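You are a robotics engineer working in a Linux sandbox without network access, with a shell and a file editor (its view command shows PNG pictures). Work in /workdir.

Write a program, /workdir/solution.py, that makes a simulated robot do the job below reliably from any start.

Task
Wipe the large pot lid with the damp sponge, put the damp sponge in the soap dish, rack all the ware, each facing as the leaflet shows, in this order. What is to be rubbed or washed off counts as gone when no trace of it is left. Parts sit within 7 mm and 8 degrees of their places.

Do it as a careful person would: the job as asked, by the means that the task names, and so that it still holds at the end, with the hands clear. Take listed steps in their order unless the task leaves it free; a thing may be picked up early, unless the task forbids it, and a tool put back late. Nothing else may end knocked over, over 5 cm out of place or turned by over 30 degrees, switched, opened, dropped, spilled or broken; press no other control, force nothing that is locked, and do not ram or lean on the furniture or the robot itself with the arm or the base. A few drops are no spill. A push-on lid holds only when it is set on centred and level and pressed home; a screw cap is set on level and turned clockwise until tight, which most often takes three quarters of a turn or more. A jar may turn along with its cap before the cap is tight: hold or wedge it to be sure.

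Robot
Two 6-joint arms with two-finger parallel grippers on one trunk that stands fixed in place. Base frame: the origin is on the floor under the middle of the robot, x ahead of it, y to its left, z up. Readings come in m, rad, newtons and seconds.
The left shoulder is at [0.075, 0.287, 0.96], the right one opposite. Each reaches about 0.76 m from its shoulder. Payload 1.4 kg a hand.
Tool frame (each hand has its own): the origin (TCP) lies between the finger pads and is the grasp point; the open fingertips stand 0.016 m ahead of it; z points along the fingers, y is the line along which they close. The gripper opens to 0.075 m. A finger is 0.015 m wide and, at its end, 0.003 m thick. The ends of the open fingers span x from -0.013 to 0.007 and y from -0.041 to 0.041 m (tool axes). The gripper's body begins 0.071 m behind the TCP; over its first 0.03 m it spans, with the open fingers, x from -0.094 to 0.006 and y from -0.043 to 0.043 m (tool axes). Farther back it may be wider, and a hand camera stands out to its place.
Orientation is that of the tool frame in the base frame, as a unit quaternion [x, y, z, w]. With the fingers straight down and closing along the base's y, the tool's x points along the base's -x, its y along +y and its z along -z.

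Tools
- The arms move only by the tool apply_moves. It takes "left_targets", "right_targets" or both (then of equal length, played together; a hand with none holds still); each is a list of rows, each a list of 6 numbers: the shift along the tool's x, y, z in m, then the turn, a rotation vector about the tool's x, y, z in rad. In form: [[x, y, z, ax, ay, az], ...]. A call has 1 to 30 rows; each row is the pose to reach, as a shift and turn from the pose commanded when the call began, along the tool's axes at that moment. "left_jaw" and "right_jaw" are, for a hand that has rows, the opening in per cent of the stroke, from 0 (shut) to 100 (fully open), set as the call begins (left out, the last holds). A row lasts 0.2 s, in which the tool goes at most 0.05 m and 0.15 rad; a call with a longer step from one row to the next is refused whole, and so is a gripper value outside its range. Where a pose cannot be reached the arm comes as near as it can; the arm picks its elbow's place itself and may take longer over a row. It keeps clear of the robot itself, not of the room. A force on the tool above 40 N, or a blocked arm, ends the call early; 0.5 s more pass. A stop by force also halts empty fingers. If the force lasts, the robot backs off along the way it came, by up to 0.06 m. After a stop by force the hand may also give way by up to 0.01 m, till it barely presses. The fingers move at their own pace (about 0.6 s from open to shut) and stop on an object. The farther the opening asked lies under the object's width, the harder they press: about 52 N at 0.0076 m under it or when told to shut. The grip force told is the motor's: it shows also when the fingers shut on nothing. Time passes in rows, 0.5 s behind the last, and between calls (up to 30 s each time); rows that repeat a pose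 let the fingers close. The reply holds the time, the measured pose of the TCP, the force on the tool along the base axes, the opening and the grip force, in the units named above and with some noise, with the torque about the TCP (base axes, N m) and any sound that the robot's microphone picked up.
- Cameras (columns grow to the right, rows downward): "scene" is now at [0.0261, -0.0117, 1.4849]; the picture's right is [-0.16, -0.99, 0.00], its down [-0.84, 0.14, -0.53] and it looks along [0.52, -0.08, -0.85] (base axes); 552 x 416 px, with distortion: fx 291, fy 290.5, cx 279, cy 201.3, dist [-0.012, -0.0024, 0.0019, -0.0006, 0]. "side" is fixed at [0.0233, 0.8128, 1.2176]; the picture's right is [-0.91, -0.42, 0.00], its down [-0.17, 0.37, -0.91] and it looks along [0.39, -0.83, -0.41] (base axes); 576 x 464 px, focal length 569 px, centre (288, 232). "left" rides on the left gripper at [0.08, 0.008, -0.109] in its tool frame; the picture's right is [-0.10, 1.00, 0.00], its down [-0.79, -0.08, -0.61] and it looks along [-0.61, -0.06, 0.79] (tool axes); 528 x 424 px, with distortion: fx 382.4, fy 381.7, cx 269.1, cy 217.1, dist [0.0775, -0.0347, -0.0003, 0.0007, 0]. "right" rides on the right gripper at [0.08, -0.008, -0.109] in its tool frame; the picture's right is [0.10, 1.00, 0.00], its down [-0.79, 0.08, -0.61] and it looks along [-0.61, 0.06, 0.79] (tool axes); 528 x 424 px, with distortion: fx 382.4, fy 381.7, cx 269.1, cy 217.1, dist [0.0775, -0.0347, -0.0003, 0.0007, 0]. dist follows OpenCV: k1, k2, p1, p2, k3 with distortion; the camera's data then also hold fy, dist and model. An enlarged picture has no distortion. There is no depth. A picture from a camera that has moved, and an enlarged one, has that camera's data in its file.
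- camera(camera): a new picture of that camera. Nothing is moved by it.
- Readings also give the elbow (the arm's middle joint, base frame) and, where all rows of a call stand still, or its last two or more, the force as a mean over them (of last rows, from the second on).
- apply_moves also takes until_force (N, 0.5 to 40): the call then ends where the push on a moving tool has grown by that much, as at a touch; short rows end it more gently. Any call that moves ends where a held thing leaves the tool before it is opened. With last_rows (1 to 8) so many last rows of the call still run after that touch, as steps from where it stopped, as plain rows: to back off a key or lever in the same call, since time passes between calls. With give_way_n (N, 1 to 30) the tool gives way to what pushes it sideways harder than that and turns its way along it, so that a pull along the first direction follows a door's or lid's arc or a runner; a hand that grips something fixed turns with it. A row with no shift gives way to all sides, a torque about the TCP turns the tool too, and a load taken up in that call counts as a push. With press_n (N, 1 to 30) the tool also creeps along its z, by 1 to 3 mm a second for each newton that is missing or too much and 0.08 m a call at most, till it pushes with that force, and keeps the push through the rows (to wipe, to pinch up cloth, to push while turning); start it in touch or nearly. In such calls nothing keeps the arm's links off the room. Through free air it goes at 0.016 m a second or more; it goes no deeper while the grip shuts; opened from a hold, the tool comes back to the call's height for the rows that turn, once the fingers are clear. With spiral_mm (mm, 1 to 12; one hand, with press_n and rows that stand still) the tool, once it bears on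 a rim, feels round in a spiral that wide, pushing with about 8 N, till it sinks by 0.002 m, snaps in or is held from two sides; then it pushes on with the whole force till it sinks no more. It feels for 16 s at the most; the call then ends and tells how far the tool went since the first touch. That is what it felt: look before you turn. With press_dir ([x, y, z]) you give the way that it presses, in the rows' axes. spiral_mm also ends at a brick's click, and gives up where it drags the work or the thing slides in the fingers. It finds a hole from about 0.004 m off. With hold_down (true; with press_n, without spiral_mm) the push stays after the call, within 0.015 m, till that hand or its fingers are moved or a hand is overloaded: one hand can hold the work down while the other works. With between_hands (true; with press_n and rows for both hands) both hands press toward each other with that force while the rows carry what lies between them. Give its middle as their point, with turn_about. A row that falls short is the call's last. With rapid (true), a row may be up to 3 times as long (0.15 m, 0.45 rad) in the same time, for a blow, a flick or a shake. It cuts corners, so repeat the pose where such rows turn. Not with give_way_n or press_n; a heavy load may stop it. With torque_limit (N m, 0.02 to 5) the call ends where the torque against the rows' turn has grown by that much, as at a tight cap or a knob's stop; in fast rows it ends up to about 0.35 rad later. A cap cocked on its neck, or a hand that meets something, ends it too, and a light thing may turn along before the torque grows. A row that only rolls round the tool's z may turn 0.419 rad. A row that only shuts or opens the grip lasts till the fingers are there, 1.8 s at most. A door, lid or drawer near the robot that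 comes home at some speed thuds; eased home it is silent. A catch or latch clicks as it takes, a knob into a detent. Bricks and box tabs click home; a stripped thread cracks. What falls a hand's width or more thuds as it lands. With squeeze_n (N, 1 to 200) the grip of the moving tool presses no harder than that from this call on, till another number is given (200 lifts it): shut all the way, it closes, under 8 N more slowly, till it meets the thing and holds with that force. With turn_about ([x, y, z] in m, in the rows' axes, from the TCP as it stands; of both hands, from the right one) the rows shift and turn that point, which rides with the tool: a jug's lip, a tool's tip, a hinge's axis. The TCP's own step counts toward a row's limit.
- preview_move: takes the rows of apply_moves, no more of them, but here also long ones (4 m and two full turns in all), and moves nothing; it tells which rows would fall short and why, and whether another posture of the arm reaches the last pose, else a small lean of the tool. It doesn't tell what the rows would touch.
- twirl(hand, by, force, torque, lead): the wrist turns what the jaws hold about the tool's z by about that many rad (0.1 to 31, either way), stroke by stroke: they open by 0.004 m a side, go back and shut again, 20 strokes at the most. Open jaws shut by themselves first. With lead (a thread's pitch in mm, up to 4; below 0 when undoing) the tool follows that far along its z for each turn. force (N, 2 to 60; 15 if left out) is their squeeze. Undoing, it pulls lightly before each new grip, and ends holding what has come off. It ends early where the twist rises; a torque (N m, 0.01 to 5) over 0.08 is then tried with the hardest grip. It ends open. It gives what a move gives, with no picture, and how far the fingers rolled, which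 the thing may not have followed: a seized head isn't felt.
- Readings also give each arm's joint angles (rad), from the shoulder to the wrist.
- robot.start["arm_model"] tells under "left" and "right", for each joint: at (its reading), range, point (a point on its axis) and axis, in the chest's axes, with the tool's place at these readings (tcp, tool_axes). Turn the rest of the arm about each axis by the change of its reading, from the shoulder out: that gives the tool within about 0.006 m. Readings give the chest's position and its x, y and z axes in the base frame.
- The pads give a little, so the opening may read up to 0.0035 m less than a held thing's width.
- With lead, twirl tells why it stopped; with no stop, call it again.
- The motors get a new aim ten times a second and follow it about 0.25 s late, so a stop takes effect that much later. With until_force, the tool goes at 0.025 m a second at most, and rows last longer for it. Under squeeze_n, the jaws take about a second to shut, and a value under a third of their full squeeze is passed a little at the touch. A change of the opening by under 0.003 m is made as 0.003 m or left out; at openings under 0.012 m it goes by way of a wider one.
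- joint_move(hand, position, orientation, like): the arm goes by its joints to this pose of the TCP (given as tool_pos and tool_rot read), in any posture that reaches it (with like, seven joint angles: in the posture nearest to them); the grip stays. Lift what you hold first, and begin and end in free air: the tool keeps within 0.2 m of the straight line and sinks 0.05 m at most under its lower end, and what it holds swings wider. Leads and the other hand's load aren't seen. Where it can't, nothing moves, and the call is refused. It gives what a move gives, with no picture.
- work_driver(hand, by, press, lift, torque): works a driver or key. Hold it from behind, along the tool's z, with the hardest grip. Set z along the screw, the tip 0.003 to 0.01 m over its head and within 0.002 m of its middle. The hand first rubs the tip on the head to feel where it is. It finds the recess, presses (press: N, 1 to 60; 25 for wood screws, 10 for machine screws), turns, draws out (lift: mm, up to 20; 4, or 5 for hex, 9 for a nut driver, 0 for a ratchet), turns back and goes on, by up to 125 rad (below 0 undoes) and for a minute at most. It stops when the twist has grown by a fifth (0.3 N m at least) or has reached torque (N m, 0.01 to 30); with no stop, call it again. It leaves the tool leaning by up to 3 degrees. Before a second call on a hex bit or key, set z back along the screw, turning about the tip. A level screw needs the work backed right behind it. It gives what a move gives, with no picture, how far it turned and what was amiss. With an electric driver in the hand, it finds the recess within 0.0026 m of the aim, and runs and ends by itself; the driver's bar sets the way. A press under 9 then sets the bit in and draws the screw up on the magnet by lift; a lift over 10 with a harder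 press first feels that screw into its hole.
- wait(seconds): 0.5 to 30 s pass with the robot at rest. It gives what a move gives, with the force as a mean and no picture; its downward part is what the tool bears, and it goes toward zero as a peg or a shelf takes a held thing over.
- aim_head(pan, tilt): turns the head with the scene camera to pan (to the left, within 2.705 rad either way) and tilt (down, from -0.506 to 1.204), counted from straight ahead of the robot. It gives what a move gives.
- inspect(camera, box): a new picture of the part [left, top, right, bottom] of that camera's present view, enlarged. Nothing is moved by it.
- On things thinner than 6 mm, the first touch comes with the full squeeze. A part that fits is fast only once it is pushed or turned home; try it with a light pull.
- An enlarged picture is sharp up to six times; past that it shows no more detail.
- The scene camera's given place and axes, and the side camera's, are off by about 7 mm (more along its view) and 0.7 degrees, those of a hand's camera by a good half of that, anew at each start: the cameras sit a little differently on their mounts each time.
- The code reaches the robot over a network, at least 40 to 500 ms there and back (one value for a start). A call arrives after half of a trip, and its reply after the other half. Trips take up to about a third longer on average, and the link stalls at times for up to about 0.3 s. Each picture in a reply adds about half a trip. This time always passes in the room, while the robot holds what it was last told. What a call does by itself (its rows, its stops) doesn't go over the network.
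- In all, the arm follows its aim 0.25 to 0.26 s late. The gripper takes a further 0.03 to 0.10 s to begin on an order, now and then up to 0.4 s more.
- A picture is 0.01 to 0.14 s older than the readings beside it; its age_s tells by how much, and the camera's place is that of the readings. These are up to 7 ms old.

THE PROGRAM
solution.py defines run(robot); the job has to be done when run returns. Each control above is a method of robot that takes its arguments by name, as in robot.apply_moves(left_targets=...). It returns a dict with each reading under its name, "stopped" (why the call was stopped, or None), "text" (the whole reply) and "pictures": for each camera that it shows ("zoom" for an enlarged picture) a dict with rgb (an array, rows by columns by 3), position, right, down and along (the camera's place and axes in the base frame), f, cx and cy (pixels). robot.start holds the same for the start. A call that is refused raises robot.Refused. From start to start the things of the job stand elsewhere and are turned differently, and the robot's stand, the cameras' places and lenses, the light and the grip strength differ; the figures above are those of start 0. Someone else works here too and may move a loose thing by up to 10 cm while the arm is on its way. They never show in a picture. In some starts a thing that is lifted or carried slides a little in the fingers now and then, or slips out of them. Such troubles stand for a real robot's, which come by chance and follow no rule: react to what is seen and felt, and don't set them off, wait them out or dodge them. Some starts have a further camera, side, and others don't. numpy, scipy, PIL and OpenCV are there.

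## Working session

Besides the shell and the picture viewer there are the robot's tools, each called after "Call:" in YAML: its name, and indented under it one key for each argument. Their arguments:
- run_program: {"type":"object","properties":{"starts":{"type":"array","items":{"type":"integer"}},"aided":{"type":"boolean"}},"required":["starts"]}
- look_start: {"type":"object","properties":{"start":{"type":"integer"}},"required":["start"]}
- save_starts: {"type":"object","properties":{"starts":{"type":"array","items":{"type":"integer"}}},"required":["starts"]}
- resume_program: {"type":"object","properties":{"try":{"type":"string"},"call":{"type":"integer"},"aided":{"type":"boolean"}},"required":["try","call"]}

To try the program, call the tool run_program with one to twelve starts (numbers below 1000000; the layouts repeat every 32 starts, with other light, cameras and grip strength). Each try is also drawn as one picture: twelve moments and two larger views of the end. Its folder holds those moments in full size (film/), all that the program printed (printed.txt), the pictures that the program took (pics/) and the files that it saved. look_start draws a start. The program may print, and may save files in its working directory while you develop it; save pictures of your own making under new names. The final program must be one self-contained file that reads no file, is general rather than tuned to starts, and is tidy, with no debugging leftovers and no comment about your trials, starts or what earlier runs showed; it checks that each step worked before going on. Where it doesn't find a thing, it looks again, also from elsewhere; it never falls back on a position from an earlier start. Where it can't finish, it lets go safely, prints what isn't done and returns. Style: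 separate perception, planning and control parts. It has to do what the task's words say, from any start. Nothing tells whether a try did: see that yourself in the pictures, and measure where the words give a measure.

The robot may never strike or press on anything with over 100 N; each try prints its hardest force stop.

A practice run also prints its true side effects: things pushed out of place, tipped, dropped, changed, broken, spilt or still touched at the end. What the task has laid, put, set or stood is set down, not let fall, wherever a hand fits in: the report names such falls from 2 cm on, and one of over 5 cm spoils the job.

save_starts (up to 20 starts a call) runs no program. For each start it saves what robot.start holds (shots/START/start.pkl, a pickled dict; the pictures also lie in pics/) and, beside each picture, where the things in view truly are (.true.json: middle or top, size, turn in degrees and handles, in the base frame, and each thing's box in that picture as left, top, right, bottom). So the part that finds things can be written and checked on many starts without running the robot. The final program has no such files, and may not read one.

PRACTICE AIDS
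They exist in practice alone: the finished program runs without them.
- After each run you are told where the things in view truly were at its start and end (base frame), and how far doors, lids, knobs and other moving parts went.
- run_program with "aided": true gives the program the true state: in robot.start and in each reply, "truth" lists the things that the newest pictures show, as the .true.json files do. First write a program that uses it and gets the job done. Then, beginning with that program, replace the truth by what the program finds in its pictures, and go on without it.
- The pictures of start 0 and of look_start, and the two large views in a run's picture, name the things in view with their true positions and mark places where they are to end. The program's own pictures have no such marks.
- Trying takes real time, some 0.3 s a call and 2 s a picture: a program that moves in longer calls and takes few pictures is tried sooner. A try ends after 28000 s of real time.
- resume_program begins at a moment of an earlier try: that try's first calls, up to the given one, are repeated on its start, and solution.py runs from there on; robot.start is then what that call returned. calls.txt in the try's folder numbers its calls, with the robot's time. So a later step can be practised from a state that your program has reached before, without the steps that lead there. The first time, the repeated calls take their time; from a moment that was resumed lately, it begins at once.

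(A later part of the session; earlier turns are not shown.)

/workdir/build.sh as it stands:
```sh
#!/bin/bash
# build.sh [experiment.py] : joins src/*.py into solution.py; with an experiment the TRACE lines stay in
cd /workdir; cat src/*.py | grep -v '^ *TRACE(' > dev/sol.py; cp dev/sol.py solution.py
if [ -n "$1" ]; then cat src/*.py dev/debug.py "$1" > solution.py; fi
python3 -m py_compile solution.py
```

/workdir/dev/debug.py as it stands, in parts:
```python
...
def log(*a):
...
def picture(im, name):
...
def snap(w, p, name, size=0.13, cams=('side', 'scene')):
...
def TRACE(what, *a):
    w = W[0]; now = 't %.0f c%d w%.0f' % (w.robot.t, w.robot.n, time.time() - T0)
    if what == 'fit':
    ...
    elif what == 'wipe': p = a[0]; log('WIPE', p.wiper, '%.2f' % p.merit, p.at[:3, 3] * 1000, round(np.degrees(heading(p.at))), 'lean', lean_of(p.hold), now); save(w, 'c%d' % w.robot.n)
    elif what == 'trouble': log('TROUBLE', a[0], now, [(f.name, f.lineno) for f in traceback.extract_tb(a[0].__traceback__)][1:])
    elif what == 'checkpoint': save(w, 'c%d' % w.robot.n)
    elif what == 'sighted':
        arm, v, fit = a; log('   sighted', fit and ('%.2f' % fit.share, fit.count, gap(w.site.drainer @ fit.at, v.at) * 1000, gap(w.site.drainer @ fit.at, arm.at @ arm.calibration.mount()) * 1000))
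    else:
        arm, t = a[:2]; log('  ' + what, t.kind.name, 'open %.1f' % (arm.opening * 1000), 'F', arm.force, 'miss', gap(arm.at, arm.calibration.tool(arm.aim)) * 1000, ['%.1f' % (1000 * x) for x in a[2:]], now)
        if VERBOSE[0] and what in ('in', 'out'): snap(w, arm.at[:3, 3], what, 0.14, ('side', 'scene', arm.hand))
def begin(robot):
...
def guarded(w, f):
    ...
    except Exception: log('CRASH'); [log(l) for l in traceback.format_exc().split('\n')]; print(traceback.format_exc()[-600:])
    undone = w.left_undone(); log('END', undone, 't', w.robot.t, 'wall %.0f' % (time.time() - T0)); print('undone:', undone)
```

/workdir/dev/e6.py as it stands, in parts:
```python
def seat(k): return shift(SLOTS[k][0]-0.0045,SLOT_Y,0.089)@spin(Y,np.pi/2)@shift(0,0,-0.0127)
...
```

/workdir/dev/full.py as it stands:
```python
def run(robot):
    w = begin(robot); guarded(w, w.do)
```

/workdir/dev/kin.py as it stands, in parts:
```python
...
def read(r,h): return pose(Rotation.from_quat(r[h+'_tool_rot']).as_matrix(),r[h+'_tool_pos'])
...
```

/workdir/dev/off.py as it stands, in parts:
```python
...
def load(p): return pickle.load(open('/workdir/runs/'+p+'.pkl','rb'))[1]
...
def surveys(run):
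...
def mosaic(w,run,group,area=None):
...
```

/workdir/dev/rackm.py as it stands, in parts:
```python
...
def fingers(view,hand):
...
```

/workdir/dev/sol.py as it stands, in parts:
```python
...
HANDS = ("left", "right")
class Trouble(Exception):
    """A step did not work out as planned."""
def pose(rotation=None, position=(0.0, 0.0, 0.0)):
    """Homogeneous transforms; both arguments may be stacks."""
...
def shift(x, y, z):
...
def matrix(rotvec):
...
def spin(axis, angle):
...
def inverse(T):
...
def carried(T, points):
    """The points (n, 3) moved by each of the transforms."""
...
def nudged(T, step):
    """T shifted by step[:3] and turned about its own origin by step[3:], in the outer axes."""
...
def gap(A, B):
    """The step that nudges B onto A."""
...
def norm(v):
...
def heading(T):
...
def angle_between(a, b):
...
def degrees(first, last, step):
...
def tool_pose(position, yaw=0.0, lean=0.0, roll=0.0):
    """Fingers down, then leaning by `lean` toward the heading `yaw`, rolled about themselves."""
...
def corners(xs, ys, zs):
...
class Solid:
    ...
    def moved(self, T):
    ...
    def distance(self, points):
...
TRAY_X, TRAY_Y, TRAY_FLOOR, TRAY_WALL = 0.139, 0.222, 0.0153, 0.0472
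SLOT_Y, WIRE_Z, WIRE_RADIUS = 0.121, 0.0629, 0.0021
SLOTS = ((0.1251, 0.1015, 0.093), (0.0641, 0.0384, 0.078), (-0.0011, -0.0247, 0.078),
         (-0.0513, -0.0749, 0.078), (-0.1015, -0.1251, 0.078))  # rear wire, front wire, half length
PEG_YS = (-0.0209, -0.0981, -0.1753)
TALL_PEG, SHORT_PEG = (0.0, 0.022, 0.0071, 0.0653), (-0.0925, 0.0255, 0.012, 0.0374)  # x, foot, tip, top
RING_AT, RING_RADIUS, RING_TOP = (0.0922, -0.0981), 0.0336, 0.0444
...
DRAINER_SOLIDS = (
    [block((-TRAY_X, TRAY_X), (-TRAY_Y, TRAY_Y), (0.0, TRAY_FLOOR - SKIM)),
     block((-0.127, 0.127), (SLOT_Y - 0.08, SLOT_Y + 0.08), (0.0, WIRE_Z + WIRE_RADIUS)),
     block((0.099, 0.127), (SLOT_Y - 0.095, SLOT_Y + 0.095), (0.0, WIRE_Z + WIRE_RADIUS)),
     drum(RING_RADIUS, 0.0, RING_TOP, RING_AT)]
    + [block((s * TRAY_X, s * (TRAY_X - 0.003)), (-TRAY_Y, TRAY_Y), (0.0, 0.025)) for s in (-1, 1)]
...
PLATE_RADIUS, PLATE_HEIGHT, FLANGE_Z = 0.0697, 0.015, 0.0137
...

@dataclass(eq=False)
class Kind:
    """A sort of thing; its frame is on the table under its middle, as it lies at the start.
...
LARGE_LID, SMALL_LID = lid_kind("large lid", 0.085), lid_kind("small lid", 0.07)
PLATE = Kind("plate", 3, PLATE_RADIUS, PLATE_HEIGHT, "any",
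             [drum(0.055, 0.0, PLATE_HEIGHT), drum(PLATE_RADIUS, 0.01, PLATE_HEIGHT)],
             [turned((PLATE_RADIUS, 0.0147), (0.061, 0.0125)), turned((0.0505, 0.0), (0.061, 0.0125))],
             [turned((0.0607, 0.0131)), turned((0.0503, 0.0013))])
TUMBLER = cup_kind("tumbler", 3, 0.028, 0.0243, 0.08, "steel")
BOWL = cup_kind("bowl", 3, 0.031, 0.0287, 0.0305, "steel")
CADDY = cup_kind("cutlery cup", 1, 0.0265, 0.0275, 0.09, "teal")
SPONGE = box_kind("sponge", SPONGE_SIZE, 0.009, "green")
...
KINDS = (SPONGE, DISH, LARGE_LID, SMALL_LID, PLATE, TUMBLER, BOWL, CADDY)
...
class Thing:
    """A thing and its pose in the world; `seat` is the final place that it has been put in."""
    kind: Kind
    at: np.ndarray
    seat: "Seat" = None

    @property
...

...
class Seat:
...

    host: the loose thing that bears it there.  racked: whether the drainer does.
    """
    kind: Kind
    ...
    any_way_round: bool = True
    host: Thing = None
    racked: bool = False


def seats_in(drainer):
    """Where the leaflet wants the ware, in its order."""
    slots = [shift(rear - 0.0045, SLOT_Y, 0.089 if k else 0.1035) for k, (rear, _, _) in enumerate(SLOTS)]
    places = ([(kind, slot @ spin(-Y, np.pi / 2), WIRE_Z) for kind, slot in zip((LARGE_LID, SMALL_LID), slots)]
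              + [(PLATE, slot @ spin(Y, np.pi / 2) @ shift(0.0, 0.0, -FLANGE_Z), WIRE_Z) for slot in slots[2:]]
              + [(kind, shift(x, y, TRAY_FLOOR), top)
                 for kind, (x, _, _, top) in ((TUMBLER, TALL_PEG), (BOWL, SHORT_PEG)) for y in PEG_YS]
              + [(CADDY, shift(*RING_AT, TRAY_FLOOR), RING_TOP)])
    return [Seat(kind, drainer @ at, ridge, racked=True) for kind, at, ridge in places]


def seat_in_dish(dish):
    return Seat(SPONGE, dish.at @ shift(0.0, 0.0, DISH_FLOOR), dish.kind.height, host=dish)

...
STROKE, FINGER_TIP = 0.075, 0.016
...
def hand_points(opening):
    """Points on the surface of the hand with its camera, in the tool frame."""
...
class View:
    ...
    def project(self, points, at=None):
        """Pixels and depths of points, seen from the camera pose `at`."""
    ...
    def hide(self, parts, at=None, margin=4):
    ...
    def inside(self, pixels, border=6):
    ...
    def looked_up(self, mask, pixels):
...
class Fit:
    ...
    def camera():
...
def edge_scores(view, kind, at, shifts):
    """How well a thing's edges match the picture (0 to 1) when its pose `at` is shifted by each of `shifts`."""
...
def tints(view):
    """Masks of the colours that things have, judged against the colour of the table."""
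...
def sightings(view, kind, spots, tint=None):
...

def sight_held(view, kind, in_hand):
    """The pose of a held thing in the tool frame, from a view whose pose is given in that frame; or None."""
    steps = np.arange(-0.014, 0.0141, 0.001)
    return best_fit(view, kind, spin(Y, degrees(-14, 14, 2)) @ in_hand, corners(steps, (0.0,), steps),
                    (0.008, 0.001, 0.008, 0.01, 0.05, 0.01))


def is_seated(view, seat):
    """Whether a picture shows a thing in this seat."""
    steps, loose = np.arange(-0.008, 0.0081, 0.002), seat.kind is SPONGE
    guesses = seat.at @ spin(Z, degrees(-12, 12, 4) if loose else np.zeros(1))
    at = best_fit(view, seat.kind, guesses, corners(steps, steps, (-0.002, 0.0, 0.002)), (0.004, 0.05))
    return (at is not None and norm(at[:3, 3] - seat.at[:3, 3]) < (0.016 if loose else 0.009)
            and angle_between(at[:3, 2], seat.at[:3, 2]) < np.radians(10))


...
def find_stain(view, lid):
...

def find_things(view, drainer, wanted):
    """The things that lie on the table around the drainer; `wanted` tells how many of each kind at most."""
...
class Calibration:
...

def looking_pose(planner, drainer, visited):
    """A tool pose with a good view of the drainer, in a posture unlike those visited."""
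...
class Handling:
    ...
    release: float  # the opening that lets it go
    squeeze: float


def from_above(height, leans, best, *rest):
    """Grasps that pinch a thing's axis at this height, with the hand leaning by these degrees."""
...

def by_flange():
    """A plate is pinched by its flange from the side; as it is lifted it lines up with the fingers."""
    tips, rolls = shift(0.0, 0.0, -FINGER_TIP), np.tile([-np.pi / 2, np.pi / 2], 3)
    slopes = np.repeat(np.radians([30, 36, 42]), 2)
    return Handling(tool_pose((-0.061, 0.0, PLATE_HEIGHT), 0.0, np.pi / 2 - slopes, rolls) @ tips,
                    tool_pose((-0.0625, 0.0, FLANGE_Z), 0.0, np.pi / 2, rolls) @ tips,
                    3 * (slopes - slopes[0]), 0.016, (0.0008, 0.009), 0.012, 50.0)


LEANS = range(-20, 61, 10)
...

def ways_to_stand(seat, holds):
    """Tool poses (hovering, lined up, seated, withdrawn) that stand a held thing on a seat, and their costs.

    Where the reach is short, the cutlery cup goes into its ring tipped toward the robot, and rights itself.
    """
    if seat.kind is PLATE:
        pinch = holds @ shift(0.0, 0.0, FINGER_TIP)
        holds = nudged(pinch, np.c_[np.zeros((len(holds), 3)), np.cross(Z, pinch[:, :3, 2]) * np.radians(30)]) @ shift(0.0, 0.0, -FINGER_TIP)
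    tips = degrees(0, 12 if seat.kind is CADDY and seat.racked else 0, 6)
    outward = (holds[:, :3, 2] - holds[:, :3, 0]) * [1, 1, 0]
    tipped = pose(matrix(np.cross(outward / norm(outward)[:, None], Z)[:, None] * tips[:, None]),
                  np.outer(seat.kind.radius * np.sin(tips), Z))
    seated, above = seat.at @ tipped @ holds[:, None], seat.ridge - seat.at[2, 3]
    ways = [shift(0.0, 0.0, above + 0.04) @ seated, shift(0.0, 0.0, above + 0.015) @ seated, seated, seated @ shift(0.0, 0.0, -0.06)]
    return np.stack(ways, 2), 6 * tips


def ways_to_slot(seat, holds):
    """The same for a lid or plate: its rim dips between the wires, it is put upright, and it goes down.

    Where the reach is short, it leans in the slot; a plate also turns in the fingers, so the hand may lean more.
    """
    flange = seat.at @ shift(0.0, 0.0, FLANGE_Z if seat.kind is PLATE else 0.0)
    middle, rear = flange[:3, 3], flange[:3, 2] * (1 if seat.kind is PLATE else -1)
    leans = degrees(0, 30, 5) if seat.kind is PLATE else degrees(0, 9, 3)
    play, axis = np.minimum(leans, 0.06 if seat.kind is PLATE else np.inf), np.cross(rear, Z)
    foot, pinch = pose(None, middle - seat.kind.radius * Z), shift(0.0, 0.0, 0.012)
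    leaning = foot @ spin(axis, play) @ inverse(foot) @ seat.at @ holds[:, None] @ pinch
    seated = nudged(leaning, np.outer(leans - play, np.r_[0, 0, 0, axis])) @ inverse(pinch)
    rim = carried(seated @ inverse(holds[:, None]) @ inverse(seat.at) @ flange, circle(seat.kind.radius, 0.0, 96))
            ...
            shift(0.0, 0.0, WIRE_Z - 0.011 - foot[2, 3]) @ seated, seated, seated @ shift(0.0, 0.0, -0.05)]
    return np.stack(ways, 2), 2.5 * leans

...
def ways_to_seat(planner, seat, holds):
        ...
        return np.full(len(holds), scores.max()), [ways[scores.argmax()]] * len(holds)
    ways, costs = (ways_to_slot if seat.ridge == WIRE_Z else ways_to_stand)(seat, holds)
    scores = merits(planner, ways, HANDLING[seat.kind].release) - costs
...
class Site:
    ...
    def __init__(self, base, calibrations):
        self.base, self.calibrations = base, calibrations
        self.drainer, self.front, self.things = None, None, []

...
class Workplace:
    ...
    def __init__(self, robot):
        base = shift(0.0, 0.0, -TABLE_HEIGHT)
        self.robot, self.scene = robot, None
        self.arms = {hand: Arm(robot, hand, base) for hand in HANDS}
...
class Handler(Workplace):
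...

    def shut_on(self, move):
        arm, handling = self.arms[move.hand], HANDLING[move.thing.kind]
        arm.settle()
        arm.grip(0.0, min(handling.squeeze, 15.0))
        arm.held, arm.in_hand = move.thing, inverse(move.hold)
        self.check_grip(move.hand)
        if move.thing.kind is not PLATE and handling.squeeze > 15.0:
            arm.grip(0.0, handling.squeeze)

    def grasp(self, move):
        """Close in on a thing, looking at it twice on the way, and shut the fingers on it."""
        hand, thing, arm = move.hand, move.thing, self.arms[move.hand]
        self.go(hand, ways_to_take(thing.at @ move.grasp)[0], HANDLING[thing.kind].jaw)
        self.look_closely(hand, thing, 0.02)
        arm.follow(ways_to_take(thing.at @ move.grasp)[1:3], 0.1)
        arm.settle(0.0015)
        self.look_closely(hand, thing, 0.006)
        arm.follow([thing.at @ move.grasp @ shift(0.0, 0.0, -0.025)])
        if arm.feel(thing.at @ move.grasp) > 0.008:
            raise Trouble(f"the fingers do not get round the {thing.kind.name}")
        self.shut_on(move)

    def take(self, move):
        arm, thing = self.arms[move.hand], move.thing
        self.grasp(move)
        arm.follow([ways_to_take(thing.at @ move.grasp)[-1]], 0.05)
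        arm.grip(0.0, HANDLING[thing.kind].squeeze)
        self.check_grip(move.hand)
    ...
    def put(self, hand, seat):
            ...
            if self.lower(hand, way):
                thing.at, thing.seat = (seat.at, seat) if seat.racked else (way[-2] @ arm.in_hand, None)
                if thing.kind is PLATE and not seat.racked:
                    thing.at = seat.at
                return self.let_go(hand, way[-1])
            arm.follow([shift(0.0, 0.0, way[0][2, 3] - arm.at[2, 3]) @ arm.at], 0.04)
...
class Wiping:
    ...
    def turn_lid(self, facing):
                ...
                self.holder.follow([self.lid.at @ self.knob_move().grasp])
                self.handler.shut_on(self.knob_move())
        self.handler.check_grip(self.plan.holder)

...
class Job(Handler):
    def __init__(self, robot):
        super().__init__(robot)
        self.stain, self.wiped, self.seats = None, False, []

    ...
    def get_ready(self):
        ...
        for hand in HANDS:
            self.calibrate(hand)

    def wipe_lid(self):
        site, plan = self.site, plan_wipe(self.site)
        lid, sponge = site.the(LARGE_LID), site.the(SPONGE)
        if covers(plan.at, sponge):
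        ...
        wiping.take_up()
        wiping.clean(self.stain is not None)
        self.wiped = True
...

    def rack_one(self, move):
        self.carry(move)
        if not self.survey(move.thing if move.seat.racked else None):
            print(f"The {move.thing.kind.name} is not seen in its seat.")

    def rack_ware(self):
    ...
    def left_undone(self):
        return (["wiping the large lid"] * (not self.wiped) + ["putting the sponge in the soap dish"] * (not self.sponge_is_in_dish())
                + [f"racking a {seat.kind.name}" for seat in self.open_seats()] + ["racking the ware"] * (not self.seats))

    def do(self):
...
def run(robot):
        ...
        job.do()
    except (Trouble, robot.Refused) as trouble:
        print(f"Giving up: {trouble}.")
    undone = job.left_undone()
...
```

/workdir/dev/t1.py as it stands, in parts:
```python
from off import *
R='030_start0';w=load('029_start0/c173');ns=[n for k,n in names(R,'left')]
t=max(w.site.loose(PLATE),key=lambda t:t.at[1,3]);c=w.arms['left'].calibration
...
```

```bash
cd /workdir && cat > dev/edit.py <<'E'
import re,glob
def sub(old,new,count=1):
    hits=[f for f in sorted(glob.glob('/workdir/src/*.py')) if old in open(f).read()]
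    assert len(hits)==1,(len(hits),old[:70])
    s=open(hits[0]).read(); assert s.count(old)==count,(s.count(old),old[:70]); open(hits[0],'w').write(s.replace(old,new))
def redef(name,new):
    "replace a whole top-level function or a method"
    for f in sorted(glob.glob('/workdir/src/*.py')):
        s=open(f).read(); m=re.search(r'^( *)def '+name+r'\(.*?(?=\n\n+(?! {0,99}\n)(?!\1 )|\Z)',s,re.S|re.M)
        if m:
            tail=m.group(0)[len(m.group(0).rstrip('\n')):]
            open(f,'w').write(s[:m.start()]+new.strip('\n')+tail+s[m.end():]); return
    raise KeyError(name)
E
cp -r src dev/src_ctx5 && cd dev && python3 - <<'E'
from edit import *
sub('''    host: the loose thing that bears it there.  racked: whether the drainer does.
    """''','''    host: the loose thing that bears it there.  rest: in the drainer, the pose that it settles in when let go.
    """''')
sub('''    host: Thing = None
    racked: bool = False
''','''    host: Thing = None
    rest: np.ndarray = None

    @property
    def racked(self):
        return self.rest is not None
''')
redef('seats_in','''
def seats_in(drainer):
    """Where the leaflet wants the ware, in its order.  Lids and plates sink against the front wires of their slots."""
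    places = []
    for kind, (rear, _, _) in zip((LARGE_LID, SMALL_LID, PLATE, PLATE, PLATE), SLOTS):
        foot = shift(rear - 0.0045, SLOT_Y, 0.019)
        upright = shift(0.0, 0.0, kind.radius) @ (spin(Y, np.pi / 2) @ shift(0.0, 0.0, -FLANGE_Z) if kind is PLATE else spin(-Y, np.pi / 2))
        places.append((kind, foot @ upright, WIRE_Z, foot @ shift(0.002, 0.0, -0.0015) @ spin(-Y, np.radians(6)) @ upright))
    for kind, (x, _, _, top) in ((TUMBLER, TALL_PEG), (BOWL, SHORT_PEG)):
        places += [(kind, shift(x, y, TRAY_FLOOR + 0.001), top, shift(x, y, TRAY_FLOOR + 0.0045)) for y in PEG_YS]
    places.append((CADDY, shift(*RING_AT, TRAY_FLOOR), RING_TOP, shift(*RING_AT, TRAY_FLOOR)))
    return [Seat(kind, drainer @ at, ridge, rest=drainer @ rest) for kind, at, ridge, rest in places]
''')
redef('sight_held','''
def sight_held(view, kind, in_hand):
    """The pose of a held thing in the tool frame, from a view whose pose is given in that frame; or None."""
    steps, pinch = np.arange(-0.014, 0.0141, 0.001), shift(0.0, 0.0, 0.008)
    tilts = pinch @ spin(X, degrees(-15, 15, 5) if kind is PLATE else np.zeros(1)) @ inverse(pinch)
    guesses = (tilts[:, None] @ spin(Y, degrees(-14, 14, 2)) @ in_hand).reshape(-1, 4, 4)
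    return best_fit(view, kind, guesses, corners(steps, (0.0,), steps), (0.008, 0.001, 0.008, 0.02, 0.05, 0.01))
''')
redef('is_seated','''
def is_seated(view, seat):
    """Whether a picture shows a thing in this seat of the drainer."""
    steps = np.arange(-0.008, 0.0081, 0.002)
    at = best_fit(view, seat.kind, seat.rest[None], corners(steps, steps, (-0.002, 0.0, 0.002)), (0.004, 0.05))
    return (at is not None and norm(at[:3, 3] - seat.rest[:3, 3]) < 0.007
            and angle_between(at[:3, 2], seat.rest[:3, 2]) < np.radians(8))
''')
redef('find_things','''
def find_things(view, drainer, known):
    """The things that lie on the table around the drainer, besides those that are known."""
    spots = drainer[:3, 3] + corners(np.arange(-0.4, 0.2, 0.0025), np.arange(-0.66, 0.66, 0.0025), (0.0,))
    spots = spots[DRAINER_SOLIDS[0].moved(drainer).distance(spots) > 0.02]
    colours = tints(view)
    matches = [(score - 0.15 * (kind is PLATE), Thing(kind, at)) for kind in set(missing_from(known))
               for score, at in sightings(view, kind, spots, colours[kind.tint]) if score > 0.48]
    things = list(known)
    for _, thing in sorted(matches, key=lambda match: -match[0]):
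        if thing.kind in missing_from(things) and not any(overlap(thing, old) for old in things):
            things.append(thing)
    return things[len(known):]


def overlap(a, b):
    """Whether two things cannot both be there; the sponge may lie on anything."""
    reach = sum(thing.kind.radius * (1.0 if thing.kind.round else 0.55) for thing in (a, b))
    return not (a.seat or b.seat or SPONGE in (a.kind, b.kind)) and norm(a.at[:2, 3] - b.at[:2, 3]) < 0.7 * reach
''')
sub('''@dataclass(eq=False)
class Seat:''','''def missing_from(things):
    """The kind of each thing of the job that is not among these."""
    return [kind for kind in KINDS for _ in range(kind.count - sum(thing.kind is kind for thing in things))]


@dataclass(eq=False)
class Seat:''')
redef('by_flange','''
def by_flange():
    """A plate is pinched by its flange from the side; as it is lifted it lines up with the fingers."""
    tips, rolls = shift(0.0, 0.0, -FINGER_TIP), np.tile([-np.pi / 2, np.pi / 2], 3)
    slopes = np.repeat(np.radians([27, 30, 33]), 2)
    return Handling(tool_pose((-0.0575, 0.0, 0.0117), 0.0, np.pi / 2 - slopes, rolls) @ tips,
                    tool_pose((-0.064, 0.0, FLANGE_Z), 0.0, np.pi / 2, rolls) @ tips,
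                    np.repeat([0.0, 0.35, 1.0], 2), 0.016, (0.0008, 0.009), 0.012, 50.0, 0.0053)
''')
sub('''    squeeze: float

''','''    squeeze: float
    bite: float = 0.0  # the least opening at which the first touch is deep enough

''')
redef('ways_to_stand','''
def ways_to_stand(seat, holds):
    """Tool poses (hovering, lined up, seated, withdrawn) that stand a held thing on a seat, and their costs."""
    if seat.kind is PLATE:
        pinch = holds @ shift(0.0, 0.0, FINGER_TIP)
        tilt = np.c_[np.zeros((len(holds), 3)), np.cross(Z, pinch[:, :3, 2]) * np.radians(28)]
        holds = nudged(pinch, tilt) @ shift(0.0, 0.0, -FINGER_TIP)
    seated, above = seat.at @ holds[:, None], seat.ridge - seat.at[2, 3]
    ways = [shift(0.0, 0.0, above + 0.04) @ seated, shift(0.0, 0.0, above + 0.015) @ seated, seated, seated @ shift(0.0, 0.0, -0.06)]
    return np.stack(ways, 2), 0.0


def ways_to_ring(seat, holds):
    """The same for the cutlery cup: tipped toward the hand, it dips the low edge of its foot into the ring and slides home.

    Where the reach is short, it goes all the way down tipped, and rights itself.
    """
    outward = (holds[:, None, :3, 2] - holds[:, None, :3, 0]) * [1, 1, 0]
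    outward, last = outward / norm(outward)[..., None], degrees(0, 12, 6)

    def tipped(angles, out, up):
        rise = np.outer(up + seat.kind.radius * np.sin(angles), Z)
        return seat.at @ pose(matrix(np.cross(outward, Z) * angles[:, None]), out * outward + rise) @ holds[:, None]

    first, above, seated = np.full(len(last), np.radians(13)), seat.ridge - seat.at[2, 3], tipped(last, 0.0, 0.0)
    ways = [tipped(first, 0.007, above + 0.04), tipped(first, 0.007, above + 0.012), tipped(first, 0.007, above - 0.01),
            tipped(first, -0.007, above - 0.012), seated, seated @ shift(0.0, 0.0, -0.06)]
    return np.stack(ways, 2), 6 * last
''')
sub('leans = degrees(0, 30, 5) if seat.kind is PLATE else degrees(0, 9, 3)','leans = degrees(3, 33, 5) if seat.kind is PLATE else degrees(3, 9, 3)')
sub('return np.stack(ways, 2), 2.5 * leans','return np.stack(ways, 2), 2.5 * (leans - leans[0])')
sub('ways, costs = (ways_to_slot if seat.ridge == WIRE_Z else ways_to_stand)(seat, holds)','ways, costs = {WIRE_Z: ways_to_slot, RING_TOP: ways_to_ring}.get(seat.ridge, ways_to_stand)(seat, holds)')
E
cd .. && ./build.sh && cd dev && cat > t3.py <<'E'
from off import *
import sol
R='029_start0';w=load(R+'/c1014');gs=surveys(R);seats=seats_in(w.site.drainer)
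ims=[]
for g,ks in ((0,[0]),(1,[1,0]),(2,[2,1,0]),(len(gs)-1,[5,6,7,8,9,11,0,1,2,3])):
    v=mosaic(w,R,gs[g])
    for k in ks:
        s=seats[k];steps=np.arange(-0.008,0.0081,0.002)
        at=best_fit(v,s.kind,s.rest[None],corners(steps,steps,(-0.002,0,0.002)),(0.004,0.05))
        print(g,k,s.kind,is_seated(v,s),None if at is None else (gap(at,s.rest)*1000,edge_scores(v,s.kind,at,np.zeros((1,3)))))
E
python3 t3.py; (python3 dry.py all $(seq 0 2 31) > a.txt 2>&1 & python3 dry.py all $(seq 1 2 31) > b.txt 2>&1 &) ; sleep 1
```

```text
0 0 large lid True (array([ -0.26,   0.08,  -0.07,  -1.32, -17.06,  -7.39]), array([0.66]))
1 1 small lid True (array([ -1.58,   0.01,   0.24,  -4.47, -12.99,  -2.05]), array([0.54]))
1 0 large lid True (array([ -0.95,   0.05,   0.27,  -7.57, -15.12,  -5.78]), array([0.44]))
2 2 plate True (array([-1.69,  0.07,  1.99, -1.86, -1.84,  0.47]), array([0.65]))
2 1 small lid True (array([ -1.82,  -0.01,   0.86,   2.25, -19.88,  -1.74]), array([0.42]))
2 0 large lid True (array([ -1.03,   0.03,   0.23,  -3.96, -15.92,  -0.96]), array([0.43]))
21 5 tumbler True (array([  0.5 ,   0.49,   3.19,   0.5 , -18.91,   5.08]), array([0.81]))
21 6 tumbler True (array([  1.15,   2.96,   1.98,   4.51, -21.11,   0.18]), array([0.73]))
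21 7 tumbler True (array([  0.33,   2.83,   2.54, -22.92, -17.49,  -8.91]), array([0.73]))
21 8 bowl True (array([ 1.62,  0.39,  2.01, -8.49, -2.76, -0.53]), array([0.88]))
21 9 bowl True (array([  0.68,   1.98,   0.85, -16.09,  -6.22,  -0.28]), array([0.82]))
21 11 cutlery cup True (array([-1.31,  1.57, -0.36, 20.83,  8.51,  2.74]), array([0.71]))
21 0 large lid True (array([ -1.14,   0.03,   0.46,  -1.63, -16.9 ,   7.88]), array([0.42]))
21 1 small lid True (array([ -1.86,   0.01,   0.88,  -3.75, -19.12,  -0.56]), array([0.39]))
21 2 plate True (array([-1.41,  0.13,  1.61, -1.74, -1.01, -1.25]), array([0.64]))
21 3 plate False None
```

```bash
cd /workdir/dev && cp sol.py sol_dry.py && python3 - <<'E'
from edit import *
sub('shift(x, y, TRAY_FLOOR + 0.0045)) for y','shift(x, y, TRAY_FLOOR + 0.006)) for y')
sub('''        if thing.kind in missing_from(things) and not any(overlap(thing, old) for old in things):
''','''        pixels = view.project(np.vstack(thing.parts))[0]
        in_view = (view.inside(pixels) & ~view.looked_up(view.hidden, pixels)).mean() > 0.55
        if in_view and thing.kind in missing_from(things) and not any(overlap(thing, old) for old in things):
''')
redef('looking_pose','''
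def viewpoints(planner, aims, margin):
    """Tool poses, within reach and clear by the margin, from which the hand's camera looks down at one of the aims."""
    n, draw = 4000, planner.random.uniform
    tools = tool_pose(np.zeros(3), draw(-1.6, 1.6, n), draw(-0.5, 0.9, n), draw(-1.9, 1.9, n))
    cameras = tools @ planner.calibration.mount()
    sight = cameras[:, :3, 2] - 0.25 * cameras[:, :3, 1]
    tools[:, :3, 3] = planner.random.choice(aims, n) - sight * draw(0.2, 0.36, (n, 1)) - cameras[:, :3, 3]
    tools = tools[(sight[:, 2] < -0.5) & (planner.ease(tools) > 0.05)]
    return tools[planner.room(tools, hand_points(STROKE)) > margin] if len(tools) else tools


def loftiest(planner, tools):
    """The one of these tool poses that has the camera highest, with little roll of the wrist."""
    heights = (tools @ planner.calibration.mount())[:, 2, 3]
    return tools[np.argmax(heights - 0.05 * np.abs(planner.calibration.joints(tools)[0][:, 5]))]


def looking_pose(planner, drainer, visited):
    """A tool pose with a good view of the drainer, in a posture unlike those visited."""
    aims = carried(drainer, corners(np.linspace(-0.06, 0.03, 8), np.linspace(-0.06, 0.1, 12), (0.04,)))
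    tools = viewpoints(planner, aims, 0.045 if len(visited) < 2 else 0.035)
    if not len(tools):
        raise Trouble("there is no place from which to look at the drainer")
    if not visited:
        return loftiest(planner, tools)
    return tools[norm((planner.calibration.joints(tools)[0][:, None] - visited) * [3, 2, 1.5, 1, 1, 0.6]).min(1).argmax()]
''')
sub('self.drainer, self.front, self.things = None, None, []','self.drainer, self.front, self.things, self.stain_seen = None, None, [], False')
sub('self.robot, self.scene = robot, None','self.robot, self.scene, self.lost = robot, None, []')
redef('survey','''
    def search(self, view):
        """Add the missing things that a picture shows; the large lid's x is turned to its stain."""
        site = self.site
        for thing in site.things:
            view.hide(thing.parts if thing.seat else [], margin=1)
        for thing in find_things(view, site.drainer, site.things):
            site.things.append(thing)
            if thing.kind is LARGE_LID:
                stain = find_stain(view, thing)
                thing.at, site.stain_seen = thing.at @ spin(Z, stain or 0.0), stain is not None

    def look_around(self):
        """Search the table from above with the hands' cameras until nothing is missing."""
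        for hand in HANDS:
            for x, y in ((0.05, 0.42), (-0.2, 0.45), (-0.24, 0.15)):
                planner = self.planner(hand)
                tools = viewpoints(planner, [self.site.drainer[:3, 3] + [x, -SIDE[hand] * y, 0.0]], 0.045)
                if len(tools) and missing_from(self.site.things):
                    self.go(hand, loftiest(planner, tools), STROKE)
                    view = self.arms[hand].look()
                    self.search(view)
                    TRACE("survey", view, True)
            self.park(hand)

    def survey(self, just_racked=None):
        """Find anew all that is not in the drainer, and see whether the thing just racked is in its seat."""
        self.park()
        site = self.site
        view = self.overhead(site.drainer[:3, 3] + corners((-0.42, 0.26), (-0.7, 0.7), (0.0, 0.09)))
        doubtful = just_racked if just_racked and not is_seated(view, just_racked.seat) else None
        site.things = [thing for thing in site.things if thing.seat and thing is not doubtful]
        self.search(view)
        TRACE("survey", view, not doubtful)
        if missing_from(site.things) not in ([], self.lost) and all(arm.calibration.mount_fit for arm in self.arms.values()):
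            self.look_around()
            if doubtful and doubtful.kind in missing_from(site.things):
                site.things.append(replace(doubtful, askew=True))
            self.lost = missing_from(site.things)
''')
sub('''    """A thing and its pose in the world; `seat` is the final place that it has been put in."""
    kind: Kind
    at: np.ndarray
    seat: "Seat" = None
''','''    """A thing and its pose in the world; `seat` is the place in the drainer that it has been put in, perhaps askew."""
    kind: Kind
    at: np.ndarray
    seat: "Seat" = None
    askew: bool = False
''')
redef('shut_on','''
    def shut_on(self, move):
        """Shut the fingers gently, then firmly; tells whether they have a good bite of the thing."""
        arm, handling = self.arms[move.hand], HANDLING[move.thing.kind]
        arm.settle()
        arm.grip(0.0, min(handling.squeeze, 15.0))
        TRACE("shut", arm, move.thing)
        if not max(handling.bite, handling.widths[0]) < arm.opening < handling.widths[1]:
            arm.grip(handling.jaw)
            return False
        arm.held, arm.in_hand = move.thing, inverse(move.hold)
        if move.thing.kind is not PLATE and handling.squeeze > 15.0:
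            arm.grip(0.0, handling.squeeze)
        return True
''')
redef('grasp','''
    def grasp(self, move):
        """Close in on a thing, looking at it twice on the way, and shut the fingers on it; failing that, a little deeper."""
        hand, thing, arm = move.hand, move.thing, self.arms[move.hand]
        self.go(hand, ways_to_take(thing.at @ move.grasp)[0], HANDLING[thing.kind].jaw)
        self.look_closely(hand, thing, 0.02)
        arm.follow(ways_to_take(thing.at @ move.grasp)[1:2], 0.1)
        for deeper in (0.0, 0.002, 0.004):
            arm.follow(ways_to_take(thing.at @ move.grasp)[2:3], 0.1)
            arm.settle(0.0015)
            self.look_closely(hand, thing, 0.016 if deeper else 0.006)
            arm.follow([thing.at @ move.grasp @ shift(0.0, 0.0, -0.025)])
            if arm.feel(thing.at @ move.grasp @ shift(0.0, 0.0, deeper)) > 0.008:
                break
            if self.shut_on(move):
                return
        raise Trouble(f"the fingers do not get round the {thing.kind.name}")
''')
sub('''        arm.follow(ways_to_take(thing.at @ move.grasp)[1:2], 0.1)
        for deeper in (0.0, 0.002, 0.004):
            arm.follow(ways_to_take(thing.at @ move.grasp)[2:3], 0.1)
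''','''        for deeper in (0.0, 0.002, 0.004):
            arm.follow(ways_to_take(thing.at @ move.grasp)[2 if deeper else 1:3], 0.1)
''')
sub('''                thing.at, thing.seat = (seat.at, seat) if seat.racked else (way[-2] @ arm.in_hand, None)
                if thing.kind is PLATE and not seat.racked:
                    thing.at = seat.at
''','''                thing.at, thing.seat = (seat.rest, seat) if seat.racked else (way[-2] @ arm.in_hand, None)
                if thing.kind is PLATE and not seat.racked:
                    thing.at = seat.at
''')
sub('''                self.handler.shut_on(self.knob_move())
''','''                if not self.handler.shut_on(self.knob_move()):
                    raise Trouble("the knob is not in the fingers")
''')
redef('clean','''
    def clean(self):
        """Rub along the stain and beyond its ends; while any of it shows, all round the lid."""
        along, around = [(degrees(-45, 45, 45), 0.008), (degrees(-66, 66, 44), 0.011)], [(degrees(-160, 160, 40), 0.011)]
        for rounds in [along] * self.handler.site.stain_seen + [around]:
            for facings, depth in rounds:
                now = np.angle(np.exp(1j * (heading(self.plan.at) - heading(self.lid.at))))
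                for facing in facings if now < 0 else facings[::-1]:
                    self.turn_lid(facing)
                    self.rub(depth)
                self.wiper.follow([self.plan.aside(0.08)], 0.15)
                TRACE("seen", is_clean(self.holder.look(), self.lid))
            if is_clean(self.holder.look(), self.lid):
                return
        raise Trouble("the stain does not come off")
''')
sub('wiping.clean(self.stain is not None)','wiping.clean()')
sub('self.stain, self.wiped, self.seats = None, False, []','self.wiped, self.seats = False, []')
redef('attempt','''
    def recover(self):
        """Empty the hands, get them clear and look again."""
        for _ in range(3):
            try:
                self.free_hands()
                return self.site.drainer is None or self.survey()
            except (Trouble, self.robot.Refused) as trouble:
                print(f"More trouble: {trouble}.")
                TRACE("trouble", trouble)
        raise Trouble("the hands do not get clear")

    def attempt(self, step, tries):
        """Do a step; after trouble, recover and start it anew."""
        for _ in range(tries):
            try:
                step()
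                return True
            except (Trouble, self.robot.Refused) as trouble:
                print(f"Trouble: {trouble}.")
                TRACE("trouble", trouble)
                self.recover()
        return False
''')
sub('''            self.calibrate(hand)

''','''            self.calibrate(hand)
        if missing_from(self.site.things):
            self.survey()

''')
redef('rack_one','''
    def rack_one(self, move):
        self.carry(move)
        self.survey(move.thing if move.seat.racked else None)
''')
sub('''+ ["racking the ware"] * (not self.seats))''','''+ ["racking the ware"] * (not self.seats)
                + [f"seating a {thing.kind.name} properly" for thing in self.site.things if thing.askew])''')
sub('except (Trouble, robot.Refused) as trouble:\n        print(f"Giving','except Trouble as trouble:\n        print(f"Giving')
E
sed -n '/def search/,/# ----- the hands/p' ../src/80_workplace.py | head -60 | tail -25; cat a.txt b.txt | cut -c1-260
```

```text
                planner = self.planner(hand)
                tools = viewpoints(planner, [self.site.drainer[:3, 3] + [x, -SIDE[hand] * y, 0.0]], 0.045)
                if len(tools) and missing_from(self.site.things):
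                    self.go(hand, loftiest(planner, tools), STROKE)
                    view = self.arms[hand].look()
                    self.search(view)
                    TRACE("survey", view, True)
            self.park(hand)

    def survey(self, just_racked=None):
        """Find anew all that is not in the drainer, and see whether the thing just racked is in its seat."""
        self.park()
        site = self.site
        view = self.overhead(site.drainer[:3, 3] + corners((-0.42, 0.26), (-0.7, 0.7), (0.0, 0.09)))
        doubtful = just_racked if just_racked and not is_seated(view, just_racked.seat) else None
        site.things = [thing for thing in site.things if thing.seat and thing is not doubtful]
        self.search(view)
        TRACE("survey", view, not doubtful)
        if missing_from(site.things) not in ([], self.lost) and all(arm.calibration.mount_fit for arm in self.arms.values()):
            self.look_around()
            if doubtful and doubtful.kind in missing_from(site.things):
                site.things.append(replace(doubtful, askew=True))
            self.lost = missing_from(site.things)

    # ----- the hands' cameras
0 W2.7@37,21/-105/30 Llid>:l3.0 grip2.8 rest spon>:r1.6 (2s) Llid:l2.5 Slid:l2.2 plat:l2.2 plat:r1.2 tumb:r2.8 tumb:r2.8 tumb:r2.8 bowl:r2.5 plat:r2.2 bowl:r2.2 bowl:r2.0 cutl:r2.6 ok 40s
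2 W2.6@36,31/-105/30 Llid>:l3.0 grip2.8 rest spon>:l1.7 (1s) Llid:l3.0 Slid>:l2.1 Slid:l2.3 plat:l2.2 plat:r2.3 plat:r2.3 tumb:r2.6 tumb:r2.7 tumb:r2.7 bowl:r2.5 bowl:r2.2 bowl:r2.0 cutl:r2.1 ok 13s
4 W3.0@38,19/-105/30 grip2.8 rest spon>:r1.6 (2s) Llid:l2.8 Slid:l2.2 plat:l2.3 plat:r1.7 plat:r2.3 tumb:r2.8 tumb:r2.8 tumb:r2.8 bowl:r2.5 bowl:r2.2 bowl:r2.0 cutl:r2.7 ok 16s
6 W2.0@39,28/-105/30 spon>:l2.3 Llid>:l3.0 spon>:l2.2 grip1.9 rest spon>:l1.7 (2s) Llid:l3.0 Slid:l2.2 plat:l2.2 plat:r1.4 plat:r1.9 tumb:r2.5 tumb:r2.6 bowl:r2.3 cutl:r0.7 tumb:r2.3 bowl:r2.2 bowl:r1.9 ok 15s
1 W2.0@41,27/-105/30 spon>:l2.2 Llid>:l2.6 spon>:l2.2 grip1.9 rest spon>:l1.7 (2s) Llid:l2.5 Slid>:l2.0 Slid:l2.3 plat:l2.1 plat>:r2.1 plat:r2.2 plat>:r2.2 plat:r2.3 tumb:r2.5 tumb:r2.6 tumb:r2.6 bowl:r2.4 bowl:r2.1 bowl:r2.0 cutl:r1.2 ok 24s
3 W2.0@37,33/-105/30 Llid>:l3.0 spon>:l2.0 grip1.6 rest spon>:l1.6 (1s) Llid:l3.0 tumb:l2.7 tumb:r2.7 tumb:r2.7 bowl:r2.4 bowl:r2.2 bowl:r2.0 cutl:r2.1 Slid>:l1.5 Slid:l2.3 plat:l2.2 plat:r2.2 plat:r2.2 ok 58s
```

```bash
cd /workdir/dev && python3 - <<'E'
from edit import *
sub('''        if missing_from(site.things) not in ([], self.lost) and all(arm.calibration.mount_fit for arm in self.arms.values()):
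            self.look_around()
            if doubtful and doubtful.kind in missing_from(site.things):
                site.things.append(replace(doubtful, askew=True))
            self.lost = missing_from(site.things)
''','''        if all(arm.calibration.mount_fit for arm in self.arms.values()):
            if missing_from(site.things) not in ([], self.lost):
                self.look_around()
            if doubtful and doubtful.kind in missing_from(site.things):
                site.things.append(replace(doubtful, askew=True))
            self.lost = missing_from(site.things)
''')
s=open('debug.py').read()
s=s.replace("    elif what == 'checkpoint'","    elif what == 'seen': pass\n    elif what == 'checkpoint'").replace("if a[0] is None","if a[0] is None")
s=s.replace("'t %.0f c%d w%.0f' % (w.robot.t, w.robot.n, time.time() - T0)","'t %.0f c%d w%.0f p%.0f' % (w.robot.t, w.robot.n, time.time() - T0, time.process_time())")
s=s.replace("log('   sighted', fit and ('%.2f' % fit.share, fit.count, gap(w.site.drainer @ fit.at, v.at) * 1000, gap(w.site.drainer @ fit.at, arm.at @ arm.calibration.mount()) * 1000))","log('   sighted', *(('%.2f' % fit.share, fit.count, gap(w.site.drainer @ fit.at, v.at) * 1000) if fit else ()))")
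s=s.replace("if VERBOSE[0] and what in ('in', 'out')","if what == 'in' and a[2] > 0.012 or VERBOSE[0] and what in ('in', 'out')")
s=s.replace("""[(f.name, f.lineno) for f in traceback.extract_tb(a[0].__traceback__)][1:])""","""'>'.join(f.name for f in traceback.extract_tb(a[0].__traceback__)[1:])); picture(np.hstack([cv2.resize(w.robot.camera(camera=c)['pictures'][c]['rgb'][:, :, ::-1], (530, 420)) for c in ('left', 'scene', 'right')]), 'trouble')""")
s=s.replace("""    undone = w.left_undone(); log(""","""    if w.site.drainer is not None: snap(w, w.site.drainer[:3, 3] + [0, 0, 0.05], 'end', 0.27)
    undone = w.left_undone(); log(""")
open('debug.py','w').write(s)
E
sleep 420; cat a.txt b.txt | sort -n | sed 's/plat:[lr][23]\.[0-9] //g; s/tumb:[lr][23]\.[0-9] //g; s/bowl:[lr][23]\.[0-9] //g' | cut -c1-220 | tail -26
```

```text
0 W2.7@37,21/-105/30 Llid>:l3.0 grip2.8 rest spon>:r1.6 (2s) Llid:l2.5 Slid:l2.2 plat:r1.2 cutl:r2.6 ok 40s
1 W2.0@41,27/-105/30 spon>:l2.2 Llid>:l2.6 spon>:l2.2 grip1.9 rest spon>:l1.7 (2s) Llid:l2.5 Slid>:l2.0 Slid:l2.3 plat>:r2.1 plat>:r2.2 cutl:r1.2 ok 24s
2 W2.6@36,31/-105/30 Llid>:l3.0 grip2.8 rest spon>:l1.7 (1s) Llid:l3.0 Slid>:l2.1 Slid:l2.3 cutl:r2.1 ok 13s
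3 W2.0@37,33/-105/30 Llid>:l3.0 spon>:l2.0 grip1.6 rest spon>:l1.6 (1s) Llid:l3.0 cutl:r2.1 Slid>:l1.5 Slid:l2.3 ok 58s
4 W3.0@38,19/-105/30 grip2.8 rest spon>:r1.6 (2s) Llid:l2.8 Slid:l2.2 plat:r1.7 cutl:r2.7 ok 16s
5 W2.7@37,24/-90/30 Llid>:l3.0 grip2.1 rest spon>:l1.7 (1s) Llid:l2.7 Slid>:l2.2 Slid:l2.3 plat:r1.8 plat>:r2.2 cutl:r2.6 ok 46s
6 W2.0@39,28/-105/30 spon>:l2.3 Llid>:l3.0 spon>:l2.2 grip1.9 rest spon>:l1.7 (2s) Llid:l3.0 Slid:l2.2 plat:r1.4 plat:r1.9 cutl:r0.7 bowl:r1.9 ok 15s
7 W2.6@38,29/-105/30 Llid>:l3.0 grip2.8 rest spon>:l1.7 (1s) Llid:l3.0 cutl:r2.6 Slid>:l1.3 Slid:l2.3 ok 67s
8 W2.9@36,31/-105/30 spon>:l2.2 grip1.9 rest spon>:l1.7 (2s) Llid:l3.0 Slid:l2.3 plat>:r2.2 cutl:r2.7 ok 17s
9 W2.6@32,27/-105/30 Llid>:l3.0 grip2.8 dish1.5 (2s) Llid:l3.0 Slid>:l1.9 Slid:l2.3 plat:r1.9 plat:r1.6 cutl:r2.7 ok 39s
10 W2.7@36,22/-105/30 Llid>:l3.0 grip2.4 rest spon>:r1.6 (1s) Llid:l2.8 Slid>:l2.1 Slid:l2.3 plat:r1.8 cutl:r2.6 ok 98s
11 W2.6@37,30/-105/30 Llid>:l3.0 spon>:l2.1 grip1.9 dish1.5 (1s) Llid:l2.8 Slid>:l2.1 Slid:l2.3 plat:r1.6 plat>:r2.2 cutl:r2.1 ok 91s
12 W2.6@39,29/-105/30 Llid>:l3.0 spon>:l2.0 grip1.9 rest spon>:l1.7 (2s) Llid:l1.4 Slid>:l2.0 Slid:l2.1 plat:l1.8 plat>:r2.2 cutl:r0.9 bowl:r1.9 ok 22s
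13 W2.6@35,31/-105/30 Llid>:l3.0 grip2.8 rest spon>:l1.7 (1s) Llid:l3.0 Slid>:l2.1 Slid:l2.3 plat:r1.4 cutl:r2.7 ok 15s
14 W2.7@36,25/-90/30 Llid>:l2.9 grip2.8 rest spon>:l1.6 (2s) Llid:l2.2 Slid>:l2.1 Slid:l2.2 plat:r1.3 cutl:r2.6 ok 15s
15 W2.1@36,24/-90/30 spon>:r1.9 Llid>:l3.0 grip2.8 rest spon>:l1.7 (2s) Llid:l3.0 Slid:l1.7 plat>:r1.9 plat>:r2.1 cutl:r2.4 ok 26s
16 W2.6@41,26/-105/30 Llid>:l3.0 spon>:l2.2 grip1.9 rest spon>:l1.3 (1s) plat:l1.8 cutl:r1.3 LEFT ['large lid', 'small lid'] 41s
17 W2.6@40,27/-105/30 Llid>:l3.0 grip2.8 rest spon>:l1.7 (1s) Llid:l2.8 Slid:l2.2 plat:r1.5 cutl:r2.6 ok 89s
18 W2.3@37,32/-105/30 Llid>:l3.0 grip2.8 rest spon>:l1.7 (1s) cutl:r2.7 LEFT ['large lid', 'small lid', 'plate', 'plate', 'plate', 'bowl', 'bowl', 'bowl'] 20s
19 W2.6@33,27/-105/30 Llid>:l3.0 grip2.8 rest spon>:l1.7 (2s) Llid:l3.0 Slid:l2.2 plat:r1.4 plat:r1.8 cutl:r2.7 ok 51s
20 W2.6@33,34/-105/30 Llid>:l3.0 spon>:l2.0 grip1.9 rest spon>:l1.6 (1s) Llid:l3.0 Slid>:l2.2 Slid:l2.3 plat>:r2.1 cutl:r2.6 ok 41s
21 W2.1@40,19/-105/30 spon>:l2.3 Llid>:l3.0 spon>:l2.2 grip1.9 rest spon>:r1.6 (3s) Slid>:l2.1 Slid:l1.9 plat:l1.5 plat>:r2.2 cutl:r-0.3 bowl:r1.9 LEFT ['large lid'] 43s
22 W2.1@31,30/-90/30 spon>:l2.3 Llid>:l3.0 spon>:l2.2 grip1.9 dish1.5 (3s) Llid:l3.0 Slid>:l2.1 Slid:l2.3 cutl:r2.6 ok 108s
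24 W2.0@38,29/-105/30 spon>:l2.3 Llid>:l2.9 spon>:l2.2 grip1.9 dish1.5 (2s) Llid:l3.0 Slid>:l2.1 Slid:l2.3 plat>:r1.8 plat>:r2.2 cutl:r2.6 ok 88s
26 W2.7@36,26/-90/30 Llid>:l3.0 grip2.8 rest spon>:l1.5 (2s) Llid:l2.8 Slid:l2.2 plat:r1.7 plat:r1.3 cutl:r2.6 ok 14s
```

```bash
cd /workdir && pkill -f dry.py; ./build.sh dev/full.py
```

```text
(no output)
```

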